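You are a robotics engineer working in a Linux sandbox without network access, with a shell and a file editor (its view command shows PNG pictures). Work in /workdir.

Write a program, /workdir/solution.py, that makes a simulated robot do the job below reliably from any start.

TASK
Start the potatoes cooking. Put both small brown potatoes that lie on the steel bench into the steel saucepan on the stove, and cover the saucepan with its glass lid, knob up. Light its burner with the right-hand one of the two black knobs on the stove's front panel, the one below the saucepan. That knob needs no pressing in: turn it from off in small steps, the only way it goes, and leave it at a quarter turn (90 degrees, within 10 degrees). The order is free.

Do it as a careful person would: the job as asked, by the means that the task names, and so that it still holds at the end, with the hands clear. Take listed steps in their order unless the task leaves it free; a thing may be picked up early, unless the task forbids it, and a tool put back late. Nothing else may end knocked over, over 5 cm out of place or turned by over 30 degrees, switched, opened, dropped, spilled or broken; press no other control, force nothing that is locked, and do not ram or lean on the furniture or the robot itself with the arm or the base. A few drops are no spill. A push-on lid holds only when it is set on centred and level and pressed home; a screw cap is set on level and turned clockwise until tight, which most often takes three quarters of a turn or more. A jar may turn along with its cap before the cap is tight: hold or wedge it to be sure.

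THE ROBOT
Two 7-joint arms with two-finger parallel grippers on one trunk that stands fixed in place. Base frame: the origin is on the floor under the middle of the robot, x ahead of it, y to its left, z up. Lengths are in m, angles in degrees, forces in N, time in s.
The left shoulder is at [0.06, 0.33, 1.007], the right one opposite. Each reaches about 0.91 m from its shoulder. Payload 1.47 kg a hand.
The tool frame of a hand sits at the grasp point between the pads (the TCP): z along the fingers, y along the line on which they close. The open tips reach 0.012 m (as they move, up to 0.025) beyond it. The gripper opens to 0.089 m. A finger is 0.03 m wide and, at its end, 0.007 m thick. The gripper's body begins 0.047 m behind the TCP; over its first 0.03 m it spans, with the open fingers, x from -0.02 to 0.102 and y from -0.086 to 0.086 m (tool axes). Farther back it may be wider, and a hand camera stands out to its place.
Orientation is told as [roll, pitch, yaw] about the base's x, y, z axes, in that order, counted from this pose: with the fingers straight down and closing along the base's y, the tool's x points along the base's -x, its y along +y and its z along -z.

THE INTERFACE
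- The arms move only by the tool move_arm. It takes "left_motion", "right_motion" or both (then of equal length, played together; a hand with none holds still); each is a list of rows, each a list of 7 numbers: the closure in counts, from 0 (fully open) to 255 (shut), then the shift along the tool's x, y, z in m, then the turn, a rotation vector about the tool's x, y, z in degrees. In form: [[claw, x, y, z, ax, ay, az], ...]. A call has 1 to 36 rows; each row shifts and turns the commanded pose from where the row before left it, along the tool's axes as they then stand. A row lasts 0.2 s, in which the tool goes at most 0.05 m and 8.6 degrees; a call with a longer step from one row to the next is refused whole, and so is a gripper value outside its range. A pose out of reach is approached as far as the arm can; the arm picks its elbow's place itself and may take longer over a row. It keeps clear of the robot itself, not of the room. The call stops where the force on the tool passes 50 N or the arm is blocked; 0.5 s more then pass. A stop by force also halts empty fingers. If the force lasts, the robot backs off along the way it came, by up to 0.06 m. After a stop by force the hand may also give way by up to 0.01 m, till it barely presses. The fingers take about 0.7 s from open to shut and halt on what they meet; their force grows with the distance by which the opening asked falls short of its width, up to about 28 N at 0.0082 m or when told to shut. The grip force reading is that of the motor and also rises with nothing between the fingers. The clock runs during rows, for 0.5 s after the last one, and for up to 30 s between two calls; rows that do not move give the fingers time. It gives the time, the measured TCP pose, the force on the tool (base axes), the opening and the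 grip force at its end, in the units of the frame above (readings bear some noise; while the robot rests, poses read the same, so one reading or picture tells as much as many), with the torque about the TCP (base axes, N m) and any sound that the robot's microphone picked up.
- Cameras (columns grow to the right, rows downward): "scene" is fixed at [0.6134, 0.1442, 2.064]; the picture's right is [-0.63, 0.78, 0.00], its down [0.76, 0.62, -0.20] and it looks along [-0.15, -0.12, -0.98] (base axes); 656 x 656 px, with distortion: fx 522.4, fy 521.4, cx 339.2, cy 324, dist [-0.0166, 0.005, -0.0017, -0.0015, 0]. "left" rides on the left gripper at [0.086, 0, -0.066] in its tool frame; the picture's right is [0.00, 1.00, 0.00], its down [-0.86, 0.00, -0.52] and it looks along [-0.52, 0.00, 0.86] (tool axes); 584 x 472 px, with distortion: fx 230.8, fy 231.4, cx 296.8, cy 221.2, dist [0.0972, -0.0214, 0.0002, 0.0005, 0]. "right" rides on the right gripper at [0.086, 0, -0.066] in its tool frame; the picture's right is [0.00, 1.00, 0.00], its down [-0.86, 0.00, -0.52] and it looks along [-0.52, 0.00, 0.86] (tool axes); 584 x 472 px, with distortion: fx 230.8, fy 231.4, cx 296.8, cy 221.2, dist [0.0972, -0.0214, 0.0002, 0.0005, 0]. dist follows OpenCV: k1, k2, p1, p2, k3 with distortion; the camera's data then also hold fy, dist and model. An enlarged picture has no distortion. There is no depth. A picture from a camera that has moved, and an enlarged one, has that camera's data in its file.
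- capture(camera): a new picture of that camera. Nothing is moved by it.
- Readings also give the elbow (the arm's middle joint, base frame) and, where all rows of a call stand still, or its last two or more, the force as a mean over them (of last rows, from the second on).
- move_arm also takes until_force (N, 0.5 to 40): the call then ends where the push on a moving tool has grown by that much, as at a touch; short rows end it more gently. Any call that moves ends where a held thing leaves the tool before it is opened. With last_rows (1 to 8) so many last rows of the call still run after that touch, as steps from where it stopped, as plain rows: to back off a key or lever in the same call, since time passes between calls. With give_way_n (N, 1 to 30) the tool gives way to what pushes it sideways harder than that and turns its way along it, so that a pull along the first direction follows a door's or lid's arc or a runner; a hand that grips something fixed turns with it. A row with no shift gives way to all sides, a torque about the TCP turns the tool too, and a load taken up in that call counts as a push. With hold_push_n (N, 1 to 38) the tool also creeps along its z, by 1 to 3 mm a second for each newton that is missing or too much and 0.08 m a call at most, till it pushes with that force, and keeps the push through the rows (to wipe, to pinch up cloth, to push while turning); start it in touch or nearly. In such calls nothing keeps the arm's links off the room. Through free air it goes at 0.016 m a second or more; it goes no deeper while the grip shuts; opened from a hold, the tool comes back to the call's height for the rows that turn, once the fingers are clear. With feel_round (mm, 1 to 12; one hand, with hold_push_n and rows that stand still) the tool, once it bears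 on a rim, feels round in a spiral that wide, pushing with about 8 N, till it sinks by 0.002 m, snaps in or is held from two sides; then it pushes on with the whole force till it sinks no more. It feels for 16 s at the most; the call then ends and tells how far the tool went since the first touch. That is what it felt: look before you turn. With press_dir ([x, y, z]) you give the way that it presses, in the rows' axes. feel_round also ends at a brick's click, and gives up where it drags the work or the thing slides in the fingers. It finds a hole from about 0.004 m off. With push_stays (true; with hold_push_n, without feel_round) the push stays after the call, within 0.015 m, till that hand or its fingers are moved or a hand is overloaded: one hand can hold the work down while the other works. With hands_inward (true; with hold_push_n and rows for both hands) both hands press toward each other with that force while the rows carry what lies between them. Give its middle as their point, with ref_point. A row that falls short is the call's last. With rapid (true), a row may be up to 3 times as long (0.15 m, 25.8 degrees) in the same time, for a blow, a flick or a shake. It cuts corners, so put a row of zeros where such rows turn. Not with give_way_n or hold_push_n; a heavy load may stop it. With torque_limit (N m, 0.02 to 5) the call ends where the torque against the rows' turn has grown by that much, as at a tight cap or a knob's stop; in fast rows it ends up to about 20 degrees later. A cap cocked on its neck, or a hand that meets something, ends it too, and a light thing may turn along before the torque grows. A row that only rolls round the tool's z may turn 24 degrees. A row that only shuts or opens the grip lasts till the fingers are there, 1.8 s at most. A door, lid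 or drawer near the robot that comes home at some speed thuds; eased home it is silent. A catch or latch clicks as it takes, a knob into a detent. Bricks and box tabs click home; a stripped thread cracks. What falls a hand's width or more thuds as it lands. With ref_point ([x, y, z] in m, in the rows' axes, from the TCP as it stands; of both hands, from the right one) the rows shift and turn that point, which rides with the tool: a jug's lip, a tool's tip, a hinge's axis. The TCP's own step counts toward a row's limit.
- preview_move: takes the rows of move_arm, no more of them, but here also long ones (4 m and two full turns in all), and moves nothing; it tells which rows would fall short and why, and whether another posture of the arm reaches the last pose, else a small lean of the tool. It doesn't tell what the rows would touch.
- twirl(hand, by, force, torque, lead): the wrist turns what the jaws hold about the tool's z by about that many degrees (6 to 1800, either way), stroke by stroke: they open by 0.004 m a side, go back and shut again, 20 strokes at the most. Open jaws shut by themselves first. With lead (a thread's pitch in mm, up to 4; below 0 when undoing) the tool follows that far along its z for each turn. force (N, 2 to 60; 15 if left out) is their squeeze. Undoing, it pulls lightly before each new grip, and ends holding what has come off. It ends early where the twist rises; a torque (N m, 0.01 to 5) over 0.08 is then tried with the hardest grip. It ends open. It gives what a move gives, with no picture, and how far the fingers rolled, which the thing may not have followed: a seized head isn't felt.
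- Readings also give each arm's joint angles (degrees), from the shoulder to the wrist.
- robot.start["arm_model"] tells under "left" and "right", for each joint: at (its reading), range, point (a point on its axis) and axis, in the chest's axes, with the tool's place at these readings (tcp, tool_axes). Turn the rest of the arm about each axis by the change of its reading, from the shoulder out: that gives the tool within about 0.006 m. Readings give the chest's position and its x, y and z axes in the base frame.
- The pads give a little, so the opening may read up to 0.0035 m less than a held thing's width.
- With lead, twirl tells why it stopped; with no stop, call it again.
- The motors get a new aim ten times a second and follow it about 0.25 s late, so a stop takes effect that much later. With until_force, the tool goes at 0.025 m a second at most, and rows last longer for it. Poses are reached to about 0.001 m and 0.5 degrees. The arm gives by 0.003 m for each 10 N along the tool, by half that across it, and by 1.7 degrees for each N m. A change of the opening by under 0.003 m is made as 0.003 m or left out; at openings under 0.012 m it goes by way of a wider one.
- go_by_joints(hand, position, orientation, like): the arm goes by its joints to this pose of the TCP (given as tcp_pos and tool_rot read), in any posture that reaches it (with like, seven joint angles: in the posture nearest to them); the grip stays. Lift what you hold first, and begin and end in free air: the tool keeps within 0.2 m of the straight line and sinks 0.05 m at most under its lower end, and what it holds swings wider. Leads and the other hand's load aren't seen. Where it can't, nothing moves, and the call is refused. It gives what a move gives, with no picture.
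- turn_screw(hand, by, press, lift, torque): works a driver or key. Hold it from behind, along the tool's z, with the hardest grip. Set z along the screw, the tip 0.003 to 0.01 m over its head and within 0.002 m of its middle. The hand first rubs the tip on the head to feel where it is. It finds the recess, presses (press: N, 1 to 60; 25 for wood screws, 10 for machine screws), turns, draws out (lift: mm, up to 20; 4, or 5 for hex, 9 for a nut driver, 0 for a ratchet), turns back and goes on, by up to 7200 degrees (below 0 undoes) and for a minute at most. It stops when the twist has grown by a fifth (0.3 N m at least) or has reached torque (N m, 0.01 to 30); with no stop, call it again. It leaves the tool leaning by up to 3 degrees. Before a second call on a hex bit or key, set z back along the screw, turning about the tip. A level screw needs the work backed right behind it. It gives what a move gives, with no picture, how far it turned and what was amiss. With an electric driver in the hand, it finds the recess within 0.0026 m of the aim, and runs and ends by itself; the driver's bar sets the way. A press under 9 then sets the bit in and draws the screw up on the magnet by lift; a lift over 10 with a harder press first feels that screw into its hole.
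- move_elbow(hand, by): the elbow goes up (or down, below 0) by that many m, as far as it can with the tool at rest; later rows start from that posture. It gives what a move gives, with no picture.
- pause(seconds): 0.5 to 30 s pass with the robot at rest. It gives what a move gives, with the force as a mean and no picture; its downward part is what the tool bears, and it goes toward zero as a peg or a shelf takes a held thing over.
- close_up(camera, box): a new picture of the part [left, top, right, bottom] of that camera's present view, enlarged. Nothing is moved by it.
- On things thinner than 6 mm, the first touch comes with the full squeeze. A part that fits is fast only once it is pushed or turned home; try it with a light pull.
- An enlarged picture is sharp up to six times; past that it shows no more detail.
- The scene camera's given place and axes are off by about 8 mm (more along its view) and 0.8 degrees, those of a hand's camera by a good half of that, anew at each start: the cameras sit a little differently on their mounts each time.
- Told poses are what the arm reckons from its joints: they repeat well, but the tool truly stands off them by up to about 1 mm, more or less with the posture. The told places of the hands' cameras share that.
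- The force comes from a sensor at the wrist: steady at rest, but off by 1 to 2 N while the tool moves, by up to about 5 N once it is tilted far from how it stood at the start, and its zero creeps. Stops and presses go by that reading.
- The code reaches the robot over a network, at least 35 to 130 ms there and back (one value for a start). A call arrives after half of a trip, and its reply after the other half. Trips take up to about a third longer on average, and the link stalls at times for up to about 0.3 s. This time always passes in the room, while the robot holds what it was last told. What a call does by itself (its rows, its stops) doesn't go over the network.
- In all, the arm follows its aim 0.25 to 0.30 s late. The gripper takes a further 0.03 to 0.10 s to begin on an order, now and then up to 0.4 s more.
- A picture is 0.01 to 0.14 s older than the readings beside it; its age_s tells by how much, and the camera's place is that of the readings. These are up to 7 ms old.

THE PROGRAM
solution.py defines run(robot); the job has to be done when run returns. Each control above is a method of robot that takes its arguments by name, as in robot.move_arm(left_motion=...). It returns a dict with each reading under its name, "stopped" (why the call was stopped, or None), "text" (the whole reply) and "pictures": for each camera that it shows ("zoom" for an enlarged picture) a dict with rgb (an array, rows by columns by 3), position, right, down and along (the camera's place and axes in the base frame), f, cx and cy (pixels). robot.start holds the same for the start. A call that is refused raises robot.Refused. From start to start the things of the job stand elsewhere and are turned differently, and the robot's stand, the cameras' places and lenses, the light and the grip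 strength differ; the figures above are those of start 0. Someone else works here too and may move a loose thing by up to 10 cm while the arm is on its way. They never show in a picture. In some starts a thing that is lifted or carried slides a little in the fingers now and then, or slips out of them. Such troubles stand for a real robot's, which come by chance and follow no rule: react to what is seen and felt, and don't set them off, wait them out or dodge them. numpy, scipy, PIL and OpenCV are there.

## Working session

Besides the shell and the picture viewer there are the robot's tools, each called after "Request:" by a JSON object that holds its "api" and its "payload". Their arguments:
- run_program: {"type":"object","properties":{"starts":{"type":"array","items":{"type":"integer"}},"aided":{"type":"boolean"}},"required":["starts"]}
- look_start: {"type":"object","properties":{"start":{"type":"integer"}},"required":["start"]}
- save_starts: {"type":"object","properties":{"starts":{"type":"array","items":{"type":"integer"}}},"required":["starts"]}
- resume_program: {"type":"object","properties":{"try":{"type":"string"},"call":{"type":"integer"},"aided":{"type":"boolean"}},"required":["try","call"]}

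Start 0 reads:
time_s: 0.0
left_tcp_pos: [0.369, 0.1328, 1.2267]
left_tool_rot: [0.0, -0.1, 0.0]
left_force: [0.0, 0.0, 0.0]
left_torque: [0.0, 0.0, 0.0]
left_grip_width: 0.0889
left_gripper_force: 0.1
left_joint angles: [47.8, -13.9, -11.8, 87.4, -3.0, 106.1, -144.5]
left_elbow: [0.054, 0.353, 1.304]
right_tcp_pos: [0.2966, -0.1215, 1.2983]
right_tool_rot: [0.0, 0.0, 0.0]
right_force: [0.0, 0.0, 0.0]
right_torque: [0.0, 0.0, 0.0]
right_grip_width: 0.0889
right_gripper_force: 0.0
right_joint angles: [40.8, -13.3, 0.4, 72.7, 0.1, 120.5, -138.7]
right_elbow: [0.047, -0.3401, 1.3041]
chest position: [-0.0, 0.0002, 1.0071]
chest axes: [[1.0, -0.0002, 0.0], [0.0002, 1.0, 0.0], [0.0, 0.0, 1.0]]
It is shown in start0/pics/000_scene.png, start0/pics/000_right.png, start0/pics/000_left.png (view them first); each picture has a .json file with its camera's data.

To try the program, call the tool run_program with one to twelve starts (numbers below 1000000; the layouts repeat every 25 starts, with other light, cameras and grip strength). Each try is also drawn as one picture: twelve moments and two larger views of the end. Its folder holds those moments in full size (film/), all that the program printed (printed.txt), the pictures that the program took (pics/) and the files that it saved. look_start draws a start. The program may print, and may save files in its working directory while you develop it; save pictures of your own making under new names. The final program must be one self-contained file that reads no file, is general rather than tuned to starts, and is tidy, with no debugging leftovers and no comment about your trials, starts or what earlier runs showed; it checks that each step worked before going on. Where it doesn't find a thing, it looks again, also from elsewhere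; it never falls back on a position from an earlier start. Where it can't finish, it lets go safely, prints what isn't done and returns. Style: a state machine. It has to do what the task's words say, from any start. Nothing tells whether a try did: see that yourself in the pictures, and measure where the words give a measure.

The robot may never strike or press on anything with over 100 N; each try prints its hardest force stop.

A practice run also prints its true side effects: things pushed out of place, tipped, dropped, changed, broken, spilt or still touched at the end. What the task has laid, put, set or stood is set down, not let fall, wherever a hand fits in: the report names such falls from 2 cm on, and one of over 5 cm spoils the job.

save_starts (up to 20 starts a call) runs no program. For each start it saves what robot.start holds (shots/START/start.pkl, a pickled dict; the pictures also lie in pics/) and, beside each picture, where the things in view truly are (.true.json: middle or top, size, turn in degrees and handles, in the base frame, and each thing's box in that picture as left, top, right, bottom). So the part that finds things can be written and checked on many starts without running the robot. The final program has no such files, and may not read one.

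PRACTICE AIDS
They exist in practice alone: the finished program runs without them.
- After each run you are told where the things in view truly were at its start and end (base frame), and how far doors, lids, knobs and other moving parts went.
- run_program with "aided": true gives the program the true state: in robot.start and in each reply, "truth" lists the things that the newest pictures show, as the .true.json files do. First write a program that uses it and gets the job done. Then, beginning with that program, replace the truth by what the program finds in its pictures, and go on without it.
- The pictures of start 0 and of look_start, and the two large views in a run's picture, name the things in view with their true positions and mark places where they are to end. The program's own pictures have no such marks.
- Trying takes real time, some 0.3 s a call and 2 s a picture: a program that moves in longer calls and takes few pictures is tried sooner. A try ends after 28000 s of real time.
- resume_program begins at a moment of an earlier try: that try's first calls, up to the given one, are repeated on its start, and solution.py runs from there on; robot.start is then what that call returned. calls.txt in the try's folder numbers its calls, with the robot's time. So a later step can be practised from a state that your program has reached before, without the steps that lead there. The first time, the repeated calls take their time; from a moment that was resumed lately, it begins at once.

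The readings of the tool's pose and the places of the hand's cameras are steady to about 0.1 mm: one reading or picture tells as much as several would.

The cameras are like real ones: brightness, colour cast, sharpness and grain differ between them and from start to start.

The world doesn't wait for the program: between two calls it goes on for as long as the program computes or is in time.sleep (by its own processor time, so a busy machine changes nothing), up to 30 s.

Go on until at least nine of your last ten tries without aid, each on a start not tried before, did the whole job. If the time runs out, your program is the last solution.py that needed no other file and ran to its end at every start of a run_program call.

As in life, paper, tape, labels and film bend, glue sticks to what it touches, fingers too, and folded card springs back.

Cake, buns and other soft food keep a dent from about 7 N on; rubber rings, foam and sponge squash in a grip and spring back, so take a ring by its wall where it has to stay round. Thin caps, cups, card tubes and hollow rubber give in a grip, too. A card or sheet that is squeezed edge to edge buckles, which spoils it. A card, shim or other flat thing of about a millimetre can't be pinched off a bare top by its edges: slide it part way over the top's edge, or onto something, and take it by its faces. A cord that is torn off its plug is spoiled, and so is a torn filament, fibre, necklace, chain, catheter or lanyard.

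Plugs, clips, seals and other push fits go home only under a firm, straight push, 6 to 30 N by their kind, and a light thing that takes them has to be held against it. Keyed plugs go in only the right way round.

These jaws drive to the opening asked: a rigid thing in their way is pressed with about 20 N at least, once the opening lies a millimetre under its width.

```bash
cd /workdir; ls -laR . | head -50; cat start0/pics/*.json; nproc; free -g; python3 -c "import cv2, numpy, scipy; print(cv2.__version__, numpy.__version__, scipy.__version__)"; pip list 2>/dev/null
```

```text
.:
total 16
drwxr-xr-x  4 agent agent 4096 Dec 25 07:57 .
drwxr-xr-x 22 root  root  4096 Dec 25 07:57 ..
drwxr-xr-x  2 agent agent 4096 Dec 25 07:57 pics
drwxr-xr-x  3 agent agent 4096 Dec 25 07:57 start0

./pics:
total 8
drwxr-xr-x 2 agent agent 4096 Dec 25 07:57 .
drwxr-xr-x 4 agent agent 4096 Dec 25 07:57 ..

./start0:
total 12
drwxr-xr-x 3 agent agent 4096 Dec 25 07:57 .
drwxr-xr-x 4 agent agent 4096 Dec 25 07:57 ..
drwxr-xr-x 2 agent agent 4096 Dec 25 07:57 pics

./start0/pics:
total 1268
drwxr-xr-x 2 agent agent   4096 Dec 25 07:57 .
drwxr-xr-x 3 agent agent   4096 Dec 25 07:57 ..
-rw-r--r-- 1 agent agent    271 Jan  1  1970 000_left.json
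-rw-r--r-- 1 agent agent 321478 Jan  1  1970 000_left.png
-rw-r--r-- 1 agent agent    275 Jan  1  1970 000_right.json
-rw-r--r-- 1 agent agent 366301 Jan  1  1970 000_right.png
-rw-r--r-- 1 agent agent    276 Jan  1  1970 000_scene.json
-rw-r--r-- 1 agent agent 583358 Jan  1  1970 000_scene.png
{"position": [0.2817, 0.1324, 1.2928], "right": [0.001, 1.0, -0.0015], "down": [0.8551, -0.0, 0.5185], "along": [0.5185, -0.0018, -0.8551], "f": 230.8, "cx": 296.8, "cy": 221.2, "fy": 231.4, "dist": [0.0972, -0.0214, 0.0002, 0.0005, 0], "model": "radial", "age_s": 0.111}{"position": [0.2102, -0.1215, 1.3651], "right": [0.0012, 1.0, -0.0011], "down": [0.8558, -0.0004, 0.5173], "along": [0.5173, -0.0016, -0.8558], "f": 230.8, "cx": 296.8, "cy": 221.2, "fy": 231.4, "dist": [0.0972, -0.0214, 0.0002, 0.0005, 0], "model": "radial", "age_s": 0.11}{"position": [0.6134, 0.1442, 2.064], "right": [-0.6276, 0.7785, 0.0], "down": [0.7631, 0.6152, -0.1981], "along": [-0.1542, -0.1243, -0.9802], "f": 522.4, "cx": 339.2, "cy": 324.0, "fy": 521.4, "dist": [-0.0166, 0.005, -0.0017, -0.0015, 0], "model": "radial", "age_s": 0.097}2
               total        used        free      shared  buff/cache   available
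Mem:               3           0           3           0           0           3
Swap:              0           0           0
4.12.0 2.3.5 1.16.1
```

View /workdir/start0/pics/000_scene.png

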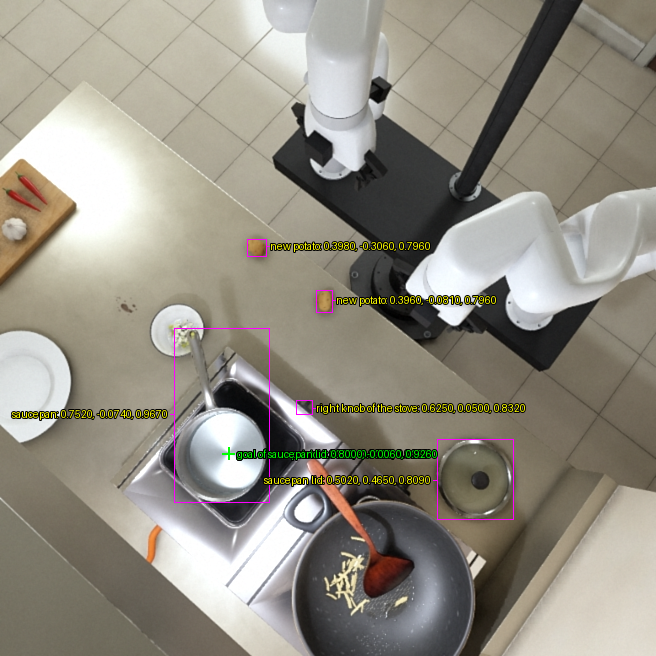

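View /workdir/start0/pics/000_right.png

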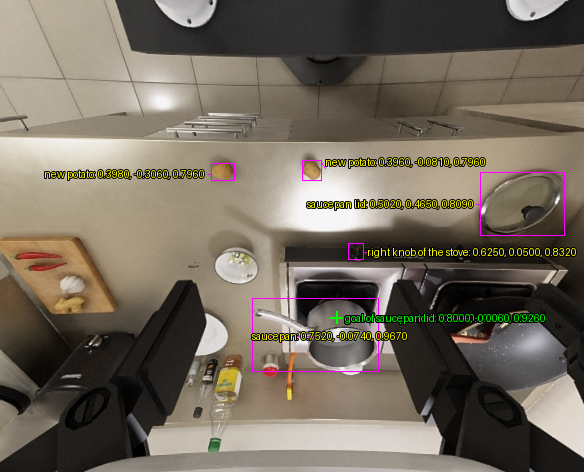

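View /workdir/start0/pics/000_left.png

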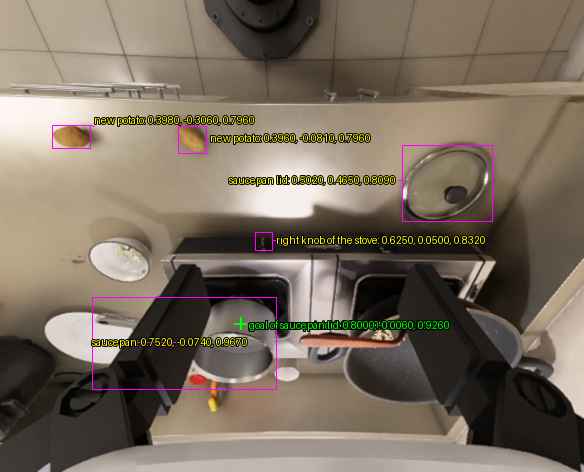

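Request:
{"api": "save_starts", "payload": {"starts": [0,1,2,3,4,5,6,7,8,9,10,11]}}

```text
shots/0: start.pkl, pics/000_scene.true.json, pics/000_right.true.json, pics/000_left.true.json
shots/1: start.pkl, pics/000_scene.true.json, pics/000_right.true.json, pics/000_left.true.json
shots/2: start.pkl, pics/000_scene.true.json, pics/000_right.true.json, pics/000_left.true.json
shots/3: start.pkl, pics/000_scene.true.json, pics/000_right.true.json, pics/000_left.true.json
shots/4: start.pkl, pics/000_scene.true.json, pics/000_right.true.json, pics/000_left.true.json
shots/5: start.pkl, pics/000_scene.true.json, pics/000_right.true.json, pics/000_left.true.json
shots/6: start.pkl, pics/000_scene.true.json, pics/000_right.true.json, pics/000_left.true.json
shots/7: start.pkl, pics/000_scene.true.json, pics/000_right.true.json, pics/000_left.true.json
shots/8: start.pkl, pics/000_scene.true.json, pics/000_right.true.json, pics/000_left.true.json
shots/9: start.pkl, pics/000_scene.true.json, pics/000_right.true.json, pics/000_left.true.json
shots/10: start.pkl, pics/000_scene.true.json, pics/000_right.true.json, pics/000_left.true.json
shots/11: start.pkl, pics/000_scene.true.json, pics/000_right.true.json, pics/000_left.true.json
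```

```bash
cd /workdir; ls -R shots/0; cat shots/0/pics/000_scene.true.json; echo; python3 -c "
import pickle
d=pickle.load(open('shots/0/start.pkl','rb'))
for k,v in d.items():
    if k=='pictures':
        for c,p in v.items(): print(c,{a:(b if a!='rgb' else b.shape) for a,b in p.items()})
    else: print(k,':',v)
"
```

```text
shots/0:
pics
start.pkl

shots/0/pics:
000_left.json
000_left.png
000_left.true.json
000_right.json
000_right.png
000_right.true.json
000_scene.json
000_scene.png
000_scene.true.json
{"time_s": 0.0, "things": [{"name": "new potato", "centre": [0.396, -0.081, 0.796], "size": [0.051, 0.04, 0.032], "yaw": -127.0, "tilt": 0, "foot_top_z": [0.78, 0.812], "box": [316, 290, 332, 312]}, {"name": "saucepan", "centre": [0.752, -0.074, 0.967], "size": [0.344, 0.178, 0.097], "yaw": -125.0, "tilt": 0, "foot_top_z": [0.918, 1.015], "handles": [[0.69, -0.164, 1.003]], "box": [174, 328, 269, 502]}, {"name": "new potato", "centre": [0.398, -0.306, 0.796], "size": [0.051, 0.04, 0.033], "yaw": -76.0, "tilt": 0, "foot_top_z": [0.78, 0.813], "box": [247, 239, 266, 256]}, {"name": "saucepan lid", "centre": [0.502, 0.465, 0.809], "size": [0.18, 0.18, 0.058], "yaw": 52.0, "tilt": 0, "foot_top_z": [0.78, 0.838], "handles": [[0.502, 0.465, 0.832]], "box": [437, 439, 513, 519]}, {"name": "right knob of the stove", "centre": [0.625, 0.05, 0.832], "handles": [[0.615, 0.05, 0.832]], "moves": "turns", "axis": [-1.0, 0.0, 0.0], "pivot": [0.632, 0.05, 0.832], "now": 0.0, "shut_open": [0.0, 160.0], "box": [296, 400, 312, 414]}]}
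stopped : None
text : time_s: 0.0
left_tcp_pos: [0.369, 0.1328, 1.2267]
left_tool_rot: [0.0, -0.1, 0.0]
left_force: [0.0, 0.0, 0.0]
left_torque: [0.0, 0.0, 0.0]
left_grip_width: 0.0889
left_gripper_force: 0.1
left_joint angles: [47.8, -13.9, -11.8, 87.4, -3.0, 106.1, -144.5]
left_elbow: [0.054, 0.353, 1.304]
right_tcp_pos: [0.2966, -0.1215, 1.2983]
right_tool_rot: [0.0, 0.0, 0.0]
right_force: [0.0, 0.0, 0.0]
right_torque: [0.0, 0.0, 0.0]
right_grip_width: 0.0889
right_gripper_force: 0.0
right_joint angles: [40.8, -13.3, 0.4, 72.7, 0.1, 120.5, -138.7]
right_elbow: [0.047, -0.3401, 1.3041]
chest position: [-0.0, 0.0002, 1.0071]
chest axes: [[1.0, -0.0002, 0.0], [0.0002, 1.0, 0.0], [0.0, 0.0, 1.0]]
time_s : 0.0
left_tcp_pos : [0.369, 0.1328, 1.2267]
left_tool_rot : [0.0, -0.1, 0.0]
left_force : [0.0, 0.0, 0.0]
left_torque : [0.0, 0.0, 0.0]
left_grip_width : 0.0889
left_gripper_force : 0.1
left_joint angles : [47.8, -13.9, -11.8, 87.4, -3.0, 106.1, -144.5]
left_elbow : [0.054, 0.353, 1.304]
right_tcp_pos : [0.2966, -0.1215, 1.2983]
right_tool_rot : [0.0, 0.0, 0.0]
right_force : [0.0, 0.0, 0.0]
right_torque : [0.0, 0.0, 0.0]
right_grip_width : 0.0889
right_gripper_force : 0.0
right_joint angles : [40.8, -13.3, 0.4, 72.7, 0.1, 120.5, -138.7]
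right_elbow : [0.047, -0.3401, 1.3041]
chest position : [-0.0, 0.0002, 1.0071]
chest axes : [[1.0, -0.0002, 0.0], [0.0002, 1.0, 0.0], [0.0, 0.0, 1.0]]
scene {'position': array([0.6134, 0.1442, 2.064 ]), 'right': array([-0.6276,  0.7785,  0.    ]), 'down': array([ 0.7631,  0.6152, -0.1981]), 'along': array([-0.1542, -0.1243, -0.9802]), 'f': 522.4, 'cx': 339.2, 'cy': 324.0, 'fy': 521.4, 'dist': array([-0.0166,  0.005 , -0.0017, -0.0015,  0.    ]), 'model': 'radial', 'age_s': 0.097, 'rgb': (656, 656, 3)}
right {'position': array([ 0.2102, -0.1215,  1.3651]), 'right': array([ 0.0012,  1.    , -0.0011]), 'down': array([ 8.558e-01, -4.000e-04,  5.173e-01]), 'along': array([ 0.5173, -0.0016, -0.8558]), 'f': 230.8, 'cx': 296.8, 'cy': 221.2, 'fy': 231.4, 'dist': array([ 0.0972, -0.0214,  0.0002,  0.0005,  0.    ]), 'model': 'radial', 'age_s': 0.11, 'rgb': (472, 584, 3)}
left {'position': array([0.2817, 0.1324, 1.2928]), 'right': array([ 0.001 ,  1.    , -0.0015]), 'down': array([ 0.8551, -0.    ,  0.5185]), 'along': array([ 0.5185, -0.0018, -0.8551]), 'f': 230.8, 'cx': 296.8, 'cy': 221.2, 'fy': 231.4, 'dist': array([ 0.0972, -0.0214,  0.0002,  0.0005,  0.    ]), 'model': 'radial', 'age_s': 0.111, 'rgb': (472, 584, 3)}
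arm_model : {'left': {'at': [47.8, -13.93, -11.8, 87.45, -2.99, 106.1, -144.5], 'range': [[-175.0, 175.0], [-116.0, 118.0], [-175.0, 175.0], [-3.0, 181.0], [-175.0, 175.0], [-95.0, 178.0], [-175.0, 175.0]], 'point': [[0.06, 0.33, 0.0], [0.06, 0.33, 0.0], [0.0126, 0.3823, 0.2844], [0.0541, 0.3525, 0.2968], [0.3066, 0.1772, 0.4665], [0.3066, 0.1772, 0.4665], [0.3686, 0.133, 0.3696]], 'axis': [[0.0, 0.0, -1.0], [0.7408, 0.6717, 0.0], [0.1617, -0.1784, -0.9706], [0.5918, 0.8046, -0.0492], [-0.7817, 0.558, -0.2787], [0.5808, 0.8141, 0.0008], [-0.0016, 0.0002, 1.0]], 'slides': [False, False, False, False, False, False, False], 'tcp': [0.3688, 0.133, 0.2198], 'tool_axes': [[-1.0, 0.0001, -0.0016], [0.0001, 1.0, -0.0002], [0.0016, -0.0002, -1.0]]}, 'right': {'at': [40.77, -13.27, 0.45, 72.69, 0.13, 120.55, -138.72], 'range': [[-175.0, 175.0], [-116.0, 118.0], [-175.0, 175.0], [-3.0, 181.0], [-175.0, 175.0], [-95.0, 178.0], [-175.0, 175.0]], 'point': [[0.06, -0.33, 0.0], [0.06, -0.33, 0.0], [0.0091, -0.3739, 0.2852], [0.0475, -0.3402, 0.2972], [0.2394, -0.1716, 0.5382], [0.2394, -0.1716, 0.5382], [0.2966, -0.1214, 0.4412]], 'axis': [[0.0, 0.0, 1.0], [-0.653, 0.7574, 0.0], [-0.1738, -0.1499, 0.9733], [-0.6588, 0.7524, -0.0018], [0.6472, 0.5679, 0.5087], [-0.6596, 0.7516, 0.0001], [0.0003, 0.0004, -1.0]], 'slides': [False, False, False, False, False, False, False], 'tcp': [0.2966, -0.1214, 0.2914], 'tool_axes': [[-1.0, 0.0002, -0.0003], [0.0002, 1.0, 0.0004], [0.0003, 0.0004, -1.0]]}}
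```

```bash
cd /workdir; mkdir -p v; python3 -c "
from PIL import Image
for cam in ['scene','left','right']:
  for part in range(2):
    ims=[Image.open(f'shots/{i}/pics/000_{cam}.png') for i in range(part*6,part*6+6)]
    w,h=ims[0].size
    M=Image.new('RGB',(w*3,h*2))
    for k,im in enumerate(ims): M.paste(im,((k%3)*w,(k//3)*h))
    M.save(f'v/m_{cam}{part}.png')
"
```

```text
(no output)
```

View /workdir/v/m_scene0.png

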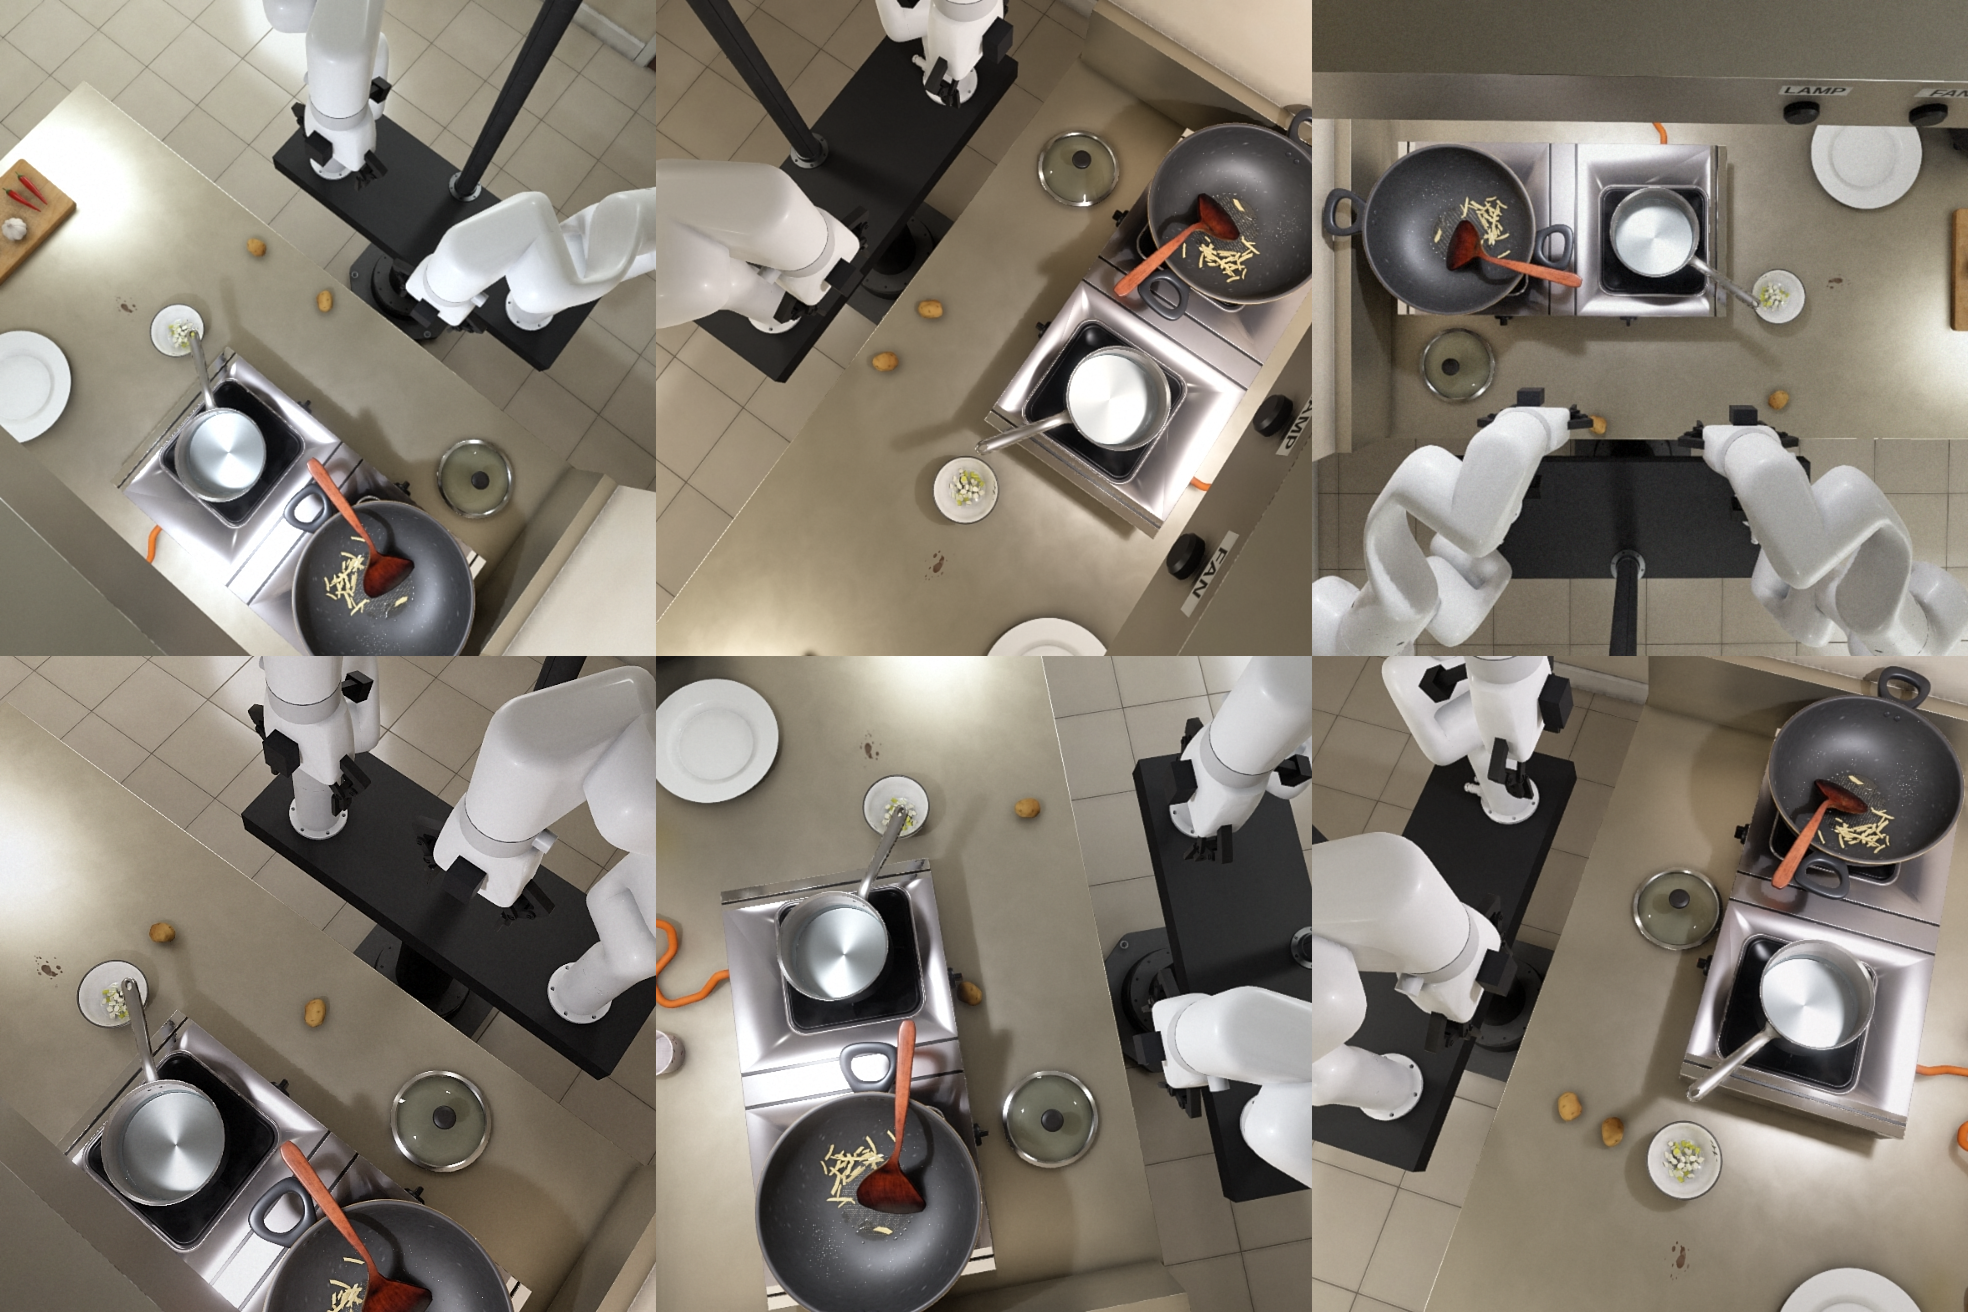

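View /workdir/v/m_scene1.png

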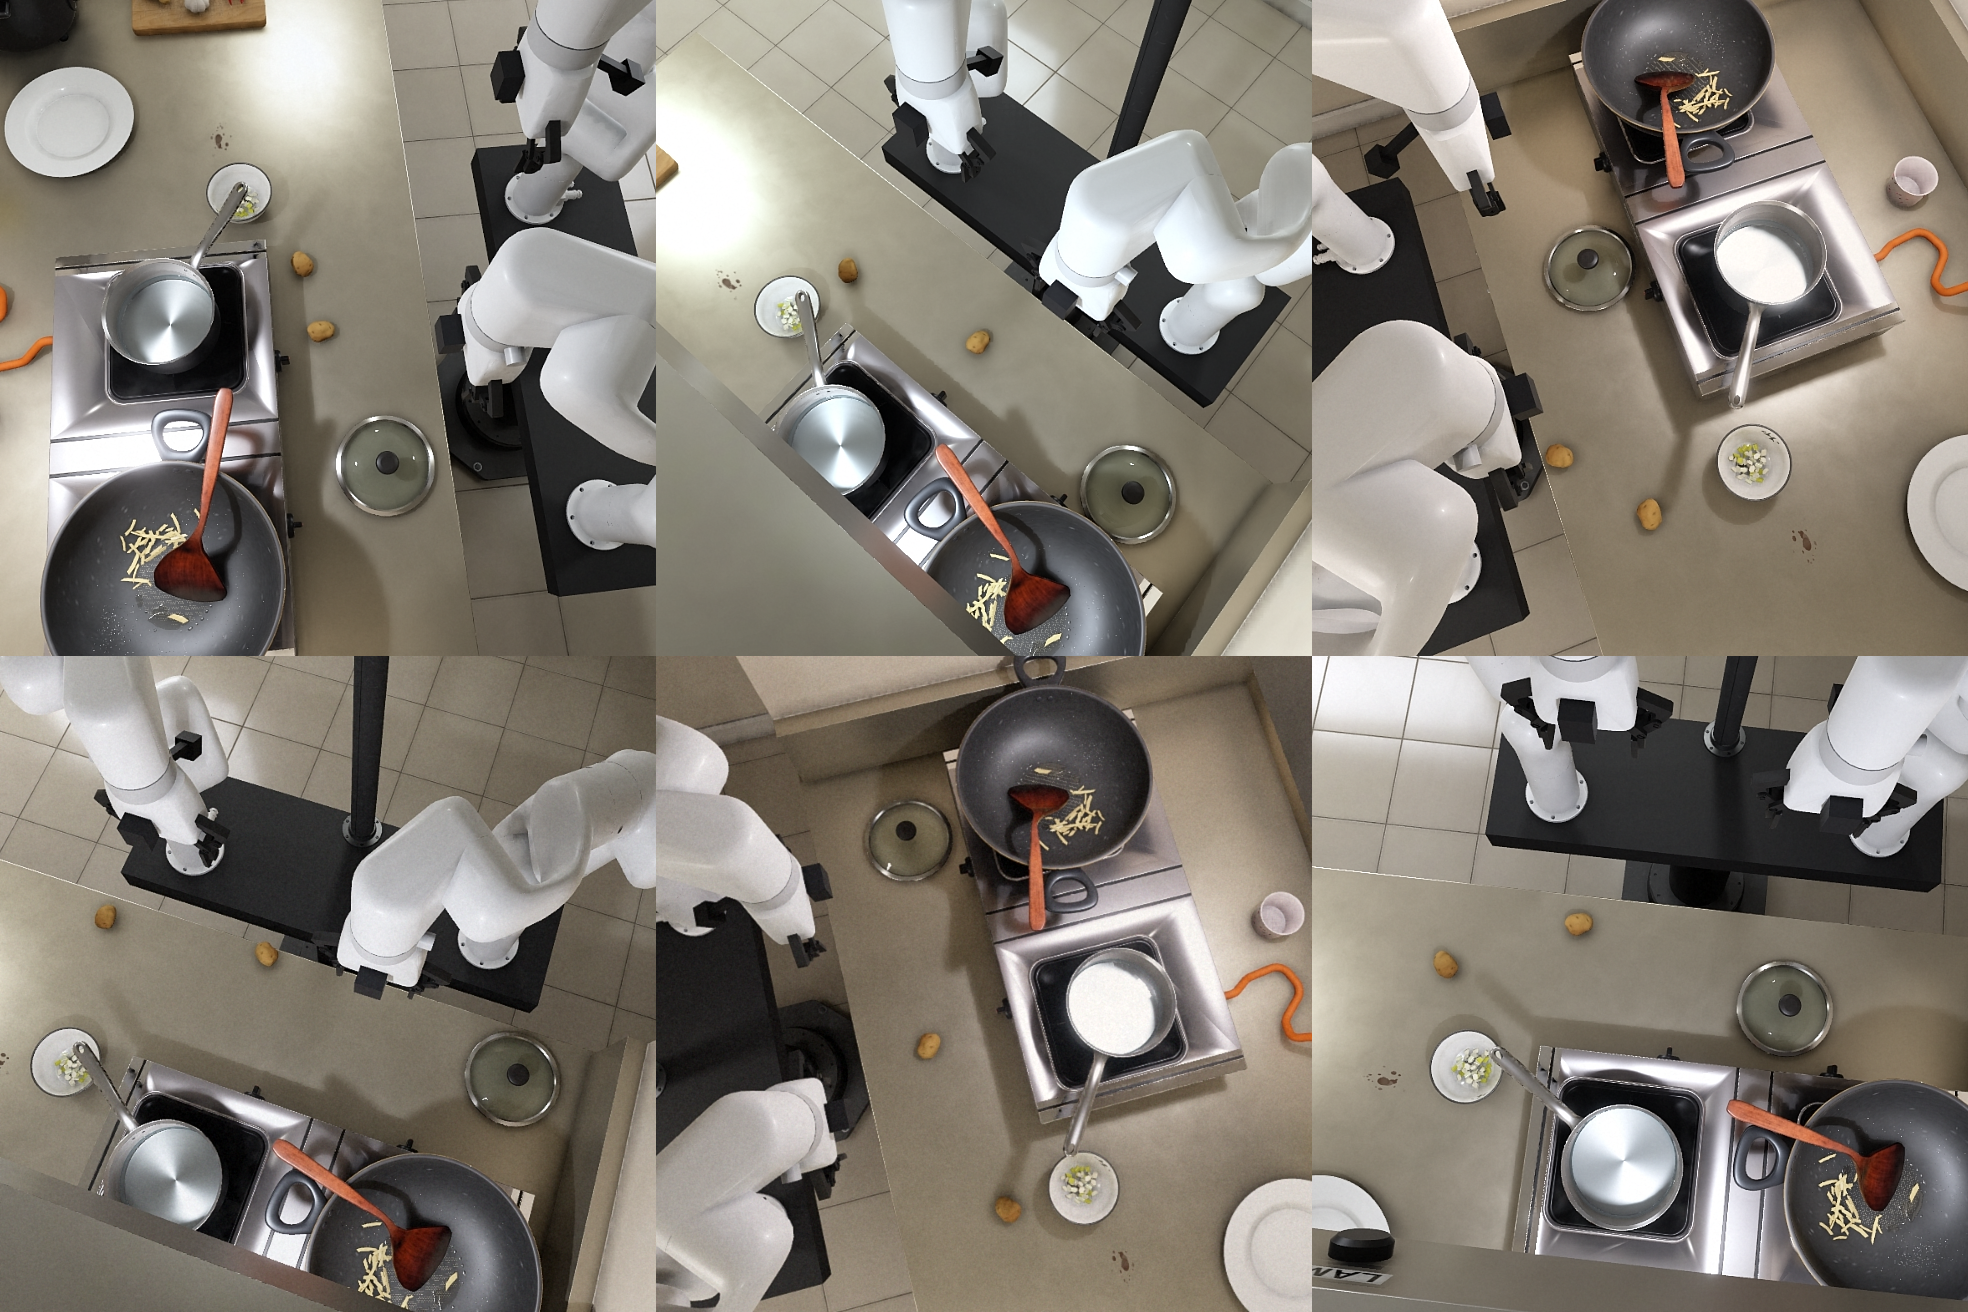

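```bash
cd /workdir; cat > summ.py <<'E'
import json,pickle,sys,glob,os
for i in sorted(int(os.path.basename(p)) for p in glob.glob('shots/*')):
    if len(sys.argv)>1 and i<int(sys.argv[1]): continue
    d=pickle.load(open(f'shots/{i}/start.pkl','rb'))
    T={}
    for c in ['scene','left','right']:
        for t in json.load(open(f'shots/{i}/pics/000_{c}.true.json'))['things']:
            T[(t['name'],tuple(t['centre']))]=t
    print(i,'L',d['left_tcp_pos'],d['left_tool_rot'],'R',d['right_tcp_pos'],d['right_tool_rot'],'chest',d['chest position'],'cam',d['pictures']['scene']['position'])
    for k in sorted(T):
        t=T[k]
        print('    ',t['name'][:12],t['centre'],t.get('size',''),t.get('yaw',''),t.get('foot_top_z',''),t.get('handles',''),t.get('axis',''))
E
python3 summ.py
```

```text
0 L [0.369, 0.1328, 1.2267] [0.0, -0.1, 0.0] R [0.2966, -0.1215, 1.2983] [0.0, 0.0, 0.0] chest [-0.0, 0.0002, 1.0071] cam [0.6134 0.1442 2.064 ]
     new potato [0.396, -0.081, 0.796] [0.051, 0.04, 0.032] -127.0 [0.78, 0.812]  
     new potato [0.398, -0.306, 0.796] [0.051, 0.04, 0.033] -76.0 [0.78, 0.813]  
     right knob o [0.625, 0.05, 0.832]    [[0.615, 0.05, 0.832]] [-1.0, 0.0, 0.0]
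     saucepan [0.752, -0.074, 0.967] [0.344, 0.178, 0.097] -125.0 [0.918, 1.015] [[0.69, -0.164, 1.003]] 
     saucepan lid [0.502, 0.465, 0.809] [0.18, 0.18, 0.058] 52.0 [0.78, 0.838] [[0.502, 0.465, 0.832]] 
1 L [0.3026, 0.1066, 1.2857] [0.0, 0.1, -0.2] R [0.3199, -0.2256, 1.2598] [0.0, -0.1, 0.0] chest [-0.0001, 0.0001, 1.0069] cam [ 0.6001 -0.2642  2.0132]
     new potato [0.344, -0.29, 0.796] [0.051, 0.04, 0.033] -127.0 [0.78, 0.813]  
     new potato [0.354, -0.146, 0.796] [0.051, 0.04, 0.032] 44.0 [0.78, 0.812]  
     right knob o [0.575, -0.05, 0.832]    [[0.565, -0.05, 0.832]] [-1.0, 0.0, 0.0]
     saucepan [0.702, -0.174, 0.967] [0.344, 0.178, 0.097] -125.0 [0.918, 1.015] [[0.64, -0.264, 1.003]] 
     saucepan lid [0.435, 0.301, 0.809] [0.18, 0.18, 0.058] -30.0 [0.78, 0.838] [[0.435, 0.301, 0.832]] 
2 L [0.3705, 0.1263, 1.2058] [0.0, -0.1, 0.0] R [0.3532, -0.17, 1.2486] [0.2, -0.2, 0.0] chest [-0.0, 0.0001, 1.0072] cam [ 0.5327 -0.0301  2.057 ]
     left knob of [0.525, 0.29, 0.832]    [[0.515, 0.29, 0.832]] [-1.0, 0.0, 0.0]
     new potato [0.27, 0.078, 0.796] [0.051, 0.04, 0.032] -105.0 [0.78, 0.812]  
     new potato [0.332, -0.364, 0.796] [0.051, 0.04, 0.033] -42.0 [0.78, 0.813]  
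     right knob o [0.525, 0.0, 0.832]    [[0.515, 0.0, 0.832]] [-1.0, 0.0, 0.0]
     saucepan [0.652, -0.124, 0.967] [0.344, 0.178, 0.097] -125.0 [0.918, 1.015] [[0.59, -0.214, 1.003]] 
     saucepan lid [0.411, 0.413, 0.809] [0.18, 0.18, 0.058] 109.0 [0.78, 0.838] [[0.411, 0.413, 0.832]] 
     sliver of gi [0.662, 0.264, 0.93] [0.033, 0.005, 0.002] -64.0 [0.925, 0.935]  
     wooden wok s [0.646, 0.239, 0.998] [0.331, 0.114, 0.051] -106.0 [0.917, 1.08] [[0.612, 0.148, 1.027]] 
3 L [0.303, 0.1044, 1.3006] [0.0, 0.0, 0.0] R [0.2873, -0.1413, 1.2788] [0.0, 0.0, 0.0] chest [-0.0, 0.0001, 1.007] cam [0.6562 0.1759 1.9668]
     new potato [0.424, -0.046, 0.796] [0.051, 0.04, 0.032] -142.0 [0.78, 0.812]  
     new potato [0.48, -0.381, 0.796] [0.051, 0.04, 0.033] 124.0 [0.78, 0.813]  
     right knob o [0.575, 0.0, 0.832]    [[0.565, 0.0, 0.832]] [-1.0, 0.0, 0.0]
     saucepan [0.702, -0.124, 0.967] [0.344, 0.178, 0.097] -125.0 [0.918, 1.015] [[0.64, -0.214, 1.003]] 
     saucepan lid [0.44, 0.254, 0.809] [0.18, 0.18, 0.058] -100.0 [0.78, 0.838] [[0.44, 0.254, 0.832]] 
4 L [0.3665, 0.138, 1.2053] [0.0, 0.0, -0.1] R [0.2925, -0.1301, 1.2655] [0.0, 0.1, 0.1] chest [0.0001, 0.0, 1.0069] cam [0.5829 0.1293 1.9798]
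     new potato [0.424, -0.371, 0.796] [0.051, 0.04, 0.033] 7.0 [0.78, 0.813]  
     new potato [0.601, -0.02, 0.796] [0.051, 0.04, 0.032] -34.0 [0.78, 0.812]  
     right knob o [0.625, -0.05, 0.832]    [[0.615, -0.05, 0.832]] [-1.0, 0.0, 0.0]
     saucepan [0.752, -0.174, 0.967] [0.344, 0.178, 0.097] -125.0 [0.918, 1.015] [[0.69, -0.264, 1.003]] 
     saucepan lid [0.491, 0.239, 0.809] [0.18, 0.18, 0.058] -6.0 [0.78, 0.838] [[0.491, 0.239, 0.832]] 
5 L [0.3083, 0.0869, 1.2922] [-0.1, 0.0, 0.0] R [0.3406, -0.193, 1.2527] [0.0, 0.0, 0.0] chest [-0.0, -0.0001, 1.007] cam [ 0.5656 -0.3063  1.8975]
     new potato [0.407, -0.268, 0.796] [0.051, 0.04, 0.032] -48.0 [0.78, 0.812]  
     new potato [0.497, -0.289, 0.796] [0.051, 0.04, 0.033] -71.0 [0.78, 0.813]  
     right knob o [0.575, 0.05, 0.832]    [[0.565, 0.05, 0.832]] [-1.0, 0.0, 0.0]
     saucepan [0.702, -0.074, 0.967] [0.344, 0.178, 0.097] -125.0 [0.918, 1.015] [[0.64, -0.164, 1.003]] 
     saucepan lid [0.49, 0.165, 0.809] [0.18, 0.18, 0.058] -166.0 [0.78, 0.838] [[0.49, 0.165, 0.832]] 
6 L [0.3745, 0.1141, 1.2318] [0.0, 0.0, -0.1] R [0.2906, -0.1335, 1.316] [0.0, 0.2, 0.0] chest [-0.0, -0.0, 1.007] cam [0.5571 0.2771 1.9545]
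     new potato [0.544, -0.062, 0.796] [0.051, 0.04, 0.032] 17.0 [0.78, 0.812]  
     new potato [0.571, -0.202, 0.796] [0.051, 0.04, 0.033] -55.0 [0.78, 0.813]  
     right knob o [0.625, 0.0, 0.832]    [[0.615, 0.0, 0.832]] [-1.0, 0.0, 0.0]
     saucepan [0.752, -0.124, 0.967] [0.344, 0.178, 0.097] -125.0 [0.918, 1.015] [[0.69, -0.214, 1.003]] 
     saucepan lid [0.452, 0.202, 0.809] [0.18, 0.18, 0.058] -28.0 [0.78, 0.838] [[0.452, 0.202, 0.832]] 
7 L [0.3504, 0.1733, 1.2388] [0.0, 0.1, 0.1] R [0.309, -0.0837, 1.284] [0.0, 0.0, 0.0] chest [-0.0001, -0.0, 1.0071] cam [0.6118 0.2722 1.9961]
     new potato [0.383, 0.024, 0.796] [0.051, 0.04, 0.032] 9.0 [0.78, 0.812]  
     new potato [0.442, -0.283, 0.796] [0.051, 0.04, 0.033] -129.0 [0.78, 0.813]  
     right knob o [0.525, 0.05, 0.832]    [[0.515, 0.05, 0.832]] [-1.0, 0.0, 0.0]
     saucepan [0.652, -0.074, 0.967] [0.344, 0.178, 0.097] -125.0 [0.918, 1.015] [[0.59, -0.164, 1.003]] 
     saucepan lid [0.426, 0.431, 0.809] [0.18, 0.18, 0.058] -176.0 [0.78, 0.838] [[0.426, 0.431, 0.832]] 
     wooden wok s [0.646, 0.289, 0.998] [0.331, 0.114, 0.051] -106.0 [0.917, 1.08] [[0.612, 0.198, 1.027]] 
8 L [0.3779, 0.1037, 1.2052] [0.0, 0.1, 0.1] R [0.3234, -0.2203, 1.2544] [0.0, 0.0, 0.0] chest [0.0001, -0.0001, 1.007] cam [ 0.4541 -0.338   1.8874]
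     new potato [0.316, -0.221, 0.796] [0.051, 0.04, 0.033] -35.0 [0.78, 0.813]  
     new potato [0.433, -0.371, 0.796] [0.051, 0.04, 0.032] 97.0 [0.78, 0.812]  
     right knob o [0.575, 0.0, 0.832]    [[0.565, 0.0, 0.832]] [-1.0, 0.0, 0.0]
     saucepan [0.702, -0.124, 0.967] [0.344, 0.178, 0.097] -125.0 [0.918, 1.015] [[0.64, -0.214, 1.003]] 
     saucepan lid [0.482, 0.105, 0.809] [0.18, 0.18, 0.058] -15.0 [0.78, 0.838] [[0.482, 0.105, 0.832]] 
     wooden wok s [0.696, 0.239, 0.998] [0.331, 0.114, 0.051] -106.0 [0.917, 1.08] [[0.662, 0.148, 1.027]] 
9 L [0.3578, 0.1591, 1.2263] [0.1, 0.0, 0.0] R [0.2868, -0.1425, 1.2734] [-0.1, 0.0, 0.0] chest [0.0001, -0.0001, 1.0069] cam [0.6177 0.2073 2.0528]
     left knob of [0.525, 0.29, 0.832]    [[0.515, 0.29, 0.832]] [-1.0, 0.0, 0.0]
     new potato [0.251, -0.087, 0.796] [0.051, 0.04, 0.032] 66.0 [0.78, 0.812]  
     new potato [0.282, -0.423, 0.796] [0.051, 0.04, 0.033] 178.0 [0.78, 0.813]  
     right knob o [0.525, 0.0, 0.832]    [[0.515, 0.0, 0.832]] [-1.0, 0.0, 0.0]
     saucepan [0.652, -0.124, 0.967] [0.344, 0.178, 0.097] -125.0 [0.918, 1.015] [[0.59, -0.214, 1.003]] 
     saucepan lid [0.334, 0.442, 0.809] [0.18, 0.18, 0.058] 9.0 [0.78, 0.838] [[0.334, 0.442, 0.832]] 
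     sliver of gi [0.662, 0.264, 0.93] [0.033, 0.005, 0.002] -64.0 [0.925, 0.935]  
     wooden wok s [0.646, 0.239, 0.998] [0.331, 0.114, 0.051] -106.0 [0.917, 1.08] [[0.612, 0.148, 1.027]] 
10 L [0.3803, 0.0927, 1.2052] [0.0, 0.0, -0.1] R [0.3504, -0.1748, 1.2054] [0.0, 0.0, 0.0] chest [0.0001, 0.0002, 1.007] cam [ 0.562  -0.1925  2.0122]
     new potato [0.466, -0.078, 0.796] [0.051, 0.04, 0.032] 61.0 [0.78, 0.812]  
     new potato [0.537, -0.409, 0.796] [0.051, 0.04, 0.033] 129.0 [0.78, 0.813]  
     right knob o [0.625, -0.05, 0.832]    [[0.615, -0.05, 0.832]] [-1.0, 0.0, 0.0]
     saucepan [0.752, -0.174, 0.967] [0.344, 0.178, 0.097] -125.0 [0.918, 1.015] [[0.69, -0.264, 1.003]] 
     saucepan lid [0.525, 0.345, 0.809] [0.18, 0.18, 0.058] -173.0 [0.78, 0.838] [[0.525, 0.345, 0.832]] 
11 L [0.3118, 0.0766, 1.2884] [0.0, 0.0, 0.1] R [0.2621, -0.185, 1.3241] [0.0, -0.1, 0.1] chest [-0.0001, -0.0001, 1.0071] cam [ 0.6384 -0.0782  1.9733]
     new potato [0.34, -0.243, 0.796] [0.051, 0.04, 0.032] -58.0 [0.78, 0.812]  
     new potato [0.447, -0.482, 0.796] [0.051, 0.04, 0.033] -138.0 [0.78, 0.813]  
     right knob o [0.575, -0.05, 0.832]    [[0.565, -0.05, 0.832]] [-1.0, 0.0, 0.0]
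     saucepan [0.702, -0.174, 0.967] [0.344, 0.178, 0.097] -125.0 [0.918, 1.015] [[0.64, -0.264, 1.003]] 
     saucepan lid [0.459, 0.157, 0.809] [0.18, 0.18, 0.058] 163.0 [0.78, 0.838] [[0.459, 0.157, 0.832]] 
```

View /workdir/v/m_right0.png

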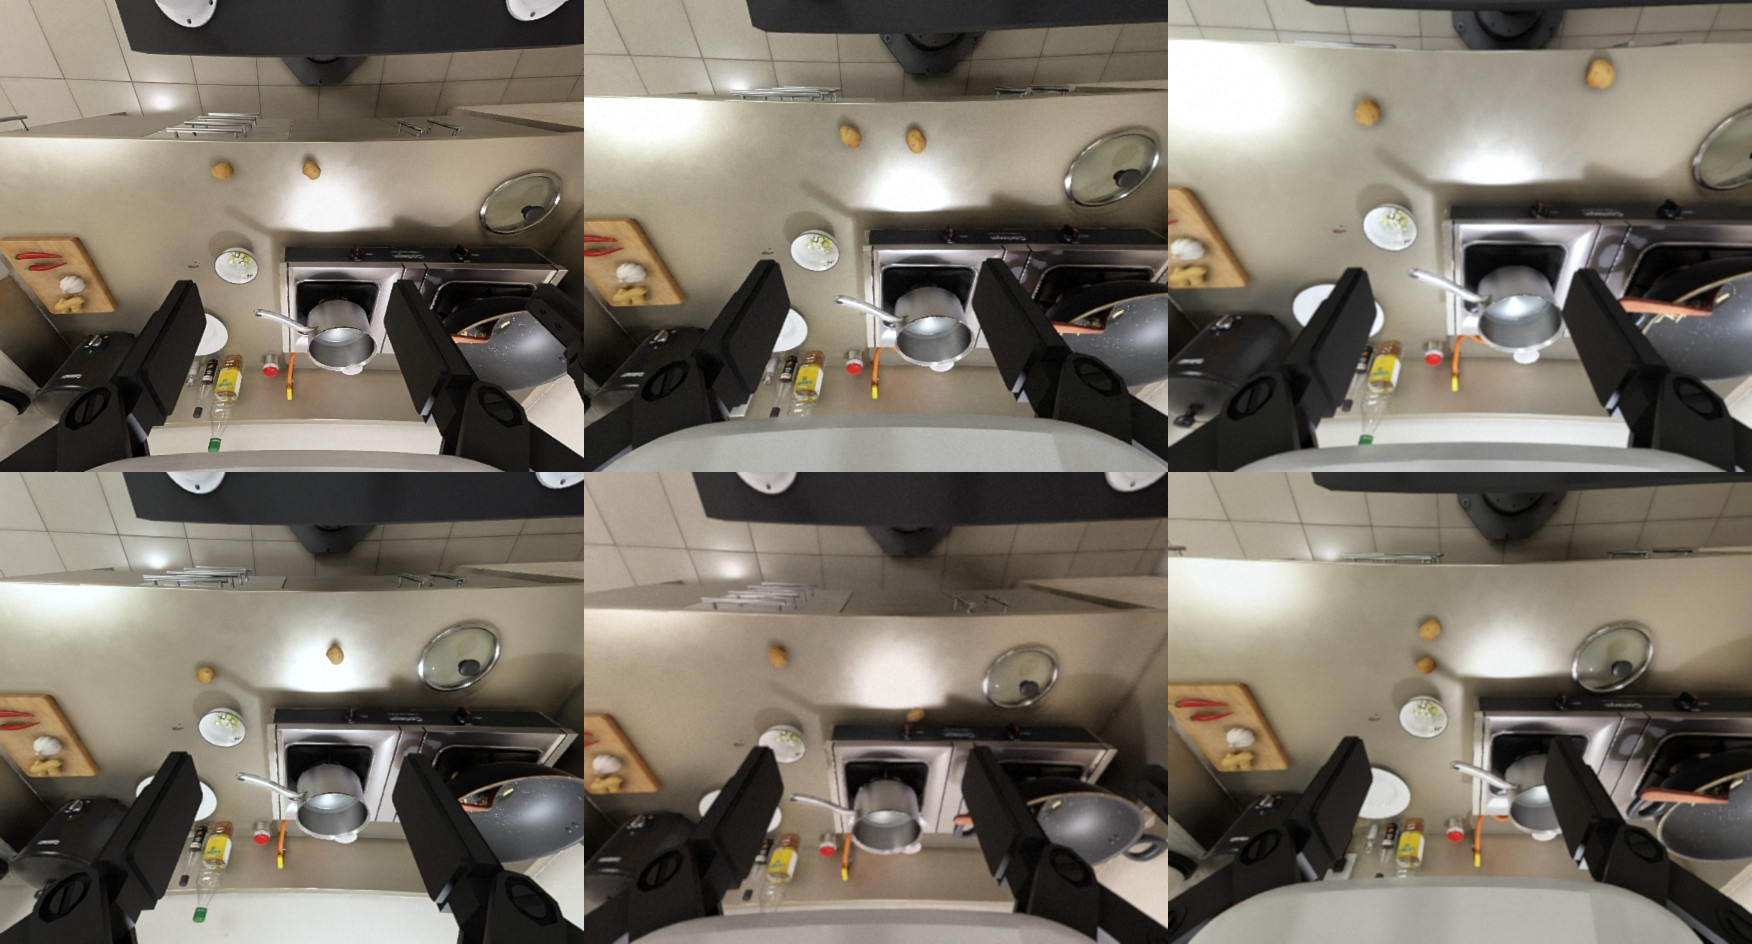

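Request:
{"api": "save_starts", "payload": {"starts": [12,13,14,25,26,27,28,29,30,31,32,33,34,35,36,37,38,39]}}

```text
shots/12: start.pkl, pics/000_scene.true.json, pics/000_right.true.json, pics/000_left.true.json
shots/13: start.pkl, pics/000_scene.true.json, pics/000_right.true.json, pics/000_left.true.json
shots/14: start.pkl, pics/000_scene.true.json, pics/000_right.true.json, pics/000_left.true.json
shots/25: start.pkl, pics/000_scene.true.json, pics/000_right.true.json, pics/000_left.true.json
shots/26: start.pkl, pics/000_scene.true.json, pics/000_right.true.json, pics/000_left.true.json
shots/27: start.pkl, pics/000_scene.true.json, pics/000_right.true.json, pics/000_left.true.json
shots/28: start.pkl, pics/000_scene.true.json, pics/000_right.true.json, pics/000_left.true.json
shots/29: start.pkl, pics/000_scene.true.json, pics/000_right.true.json, pics/000_left.true.json
shots/30: start.pkl, pics/000_scene.true.json, pics/000_right.true.json, pics/000_left.true.json
shots/31: start.pkl, pics/000_scene.true.json, pics/000_right.true.json, pics/000_left.true.json
shots/32: start.pkl, pics/000_scene.true.json, pics/000_right.true.json, pics/000_left.true.json
shots/33: start.pkl, pics/000_scene.true.json, pics/000_right.true.json, pics/000_left.true.json
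shots/34: start.pkl, pics/000_scene.true.json, pics/000_right.true.json, pics/000_left.true.json
shots/35: start.pkl, pics/000_scene.true.json, pics/000_right.true.json, pics/000_left.true.json
shots/36: start.pkl, pics/000_scene.true.json, pics/000_right.true.json, pics/000_left.true.json
shots/37: start.pkl, pics/000_scene.true.json, pics/000_right.true.json, pics/000_left.true.json
shots/38: start.pkl, pics/000_scene.true.json, pics/000_right.true.json, pics/000_left.true.json
shots/39: start.pkl, pics/000_scene.true.json, pics/000_right.true.json, pics/000_left.true.json
```

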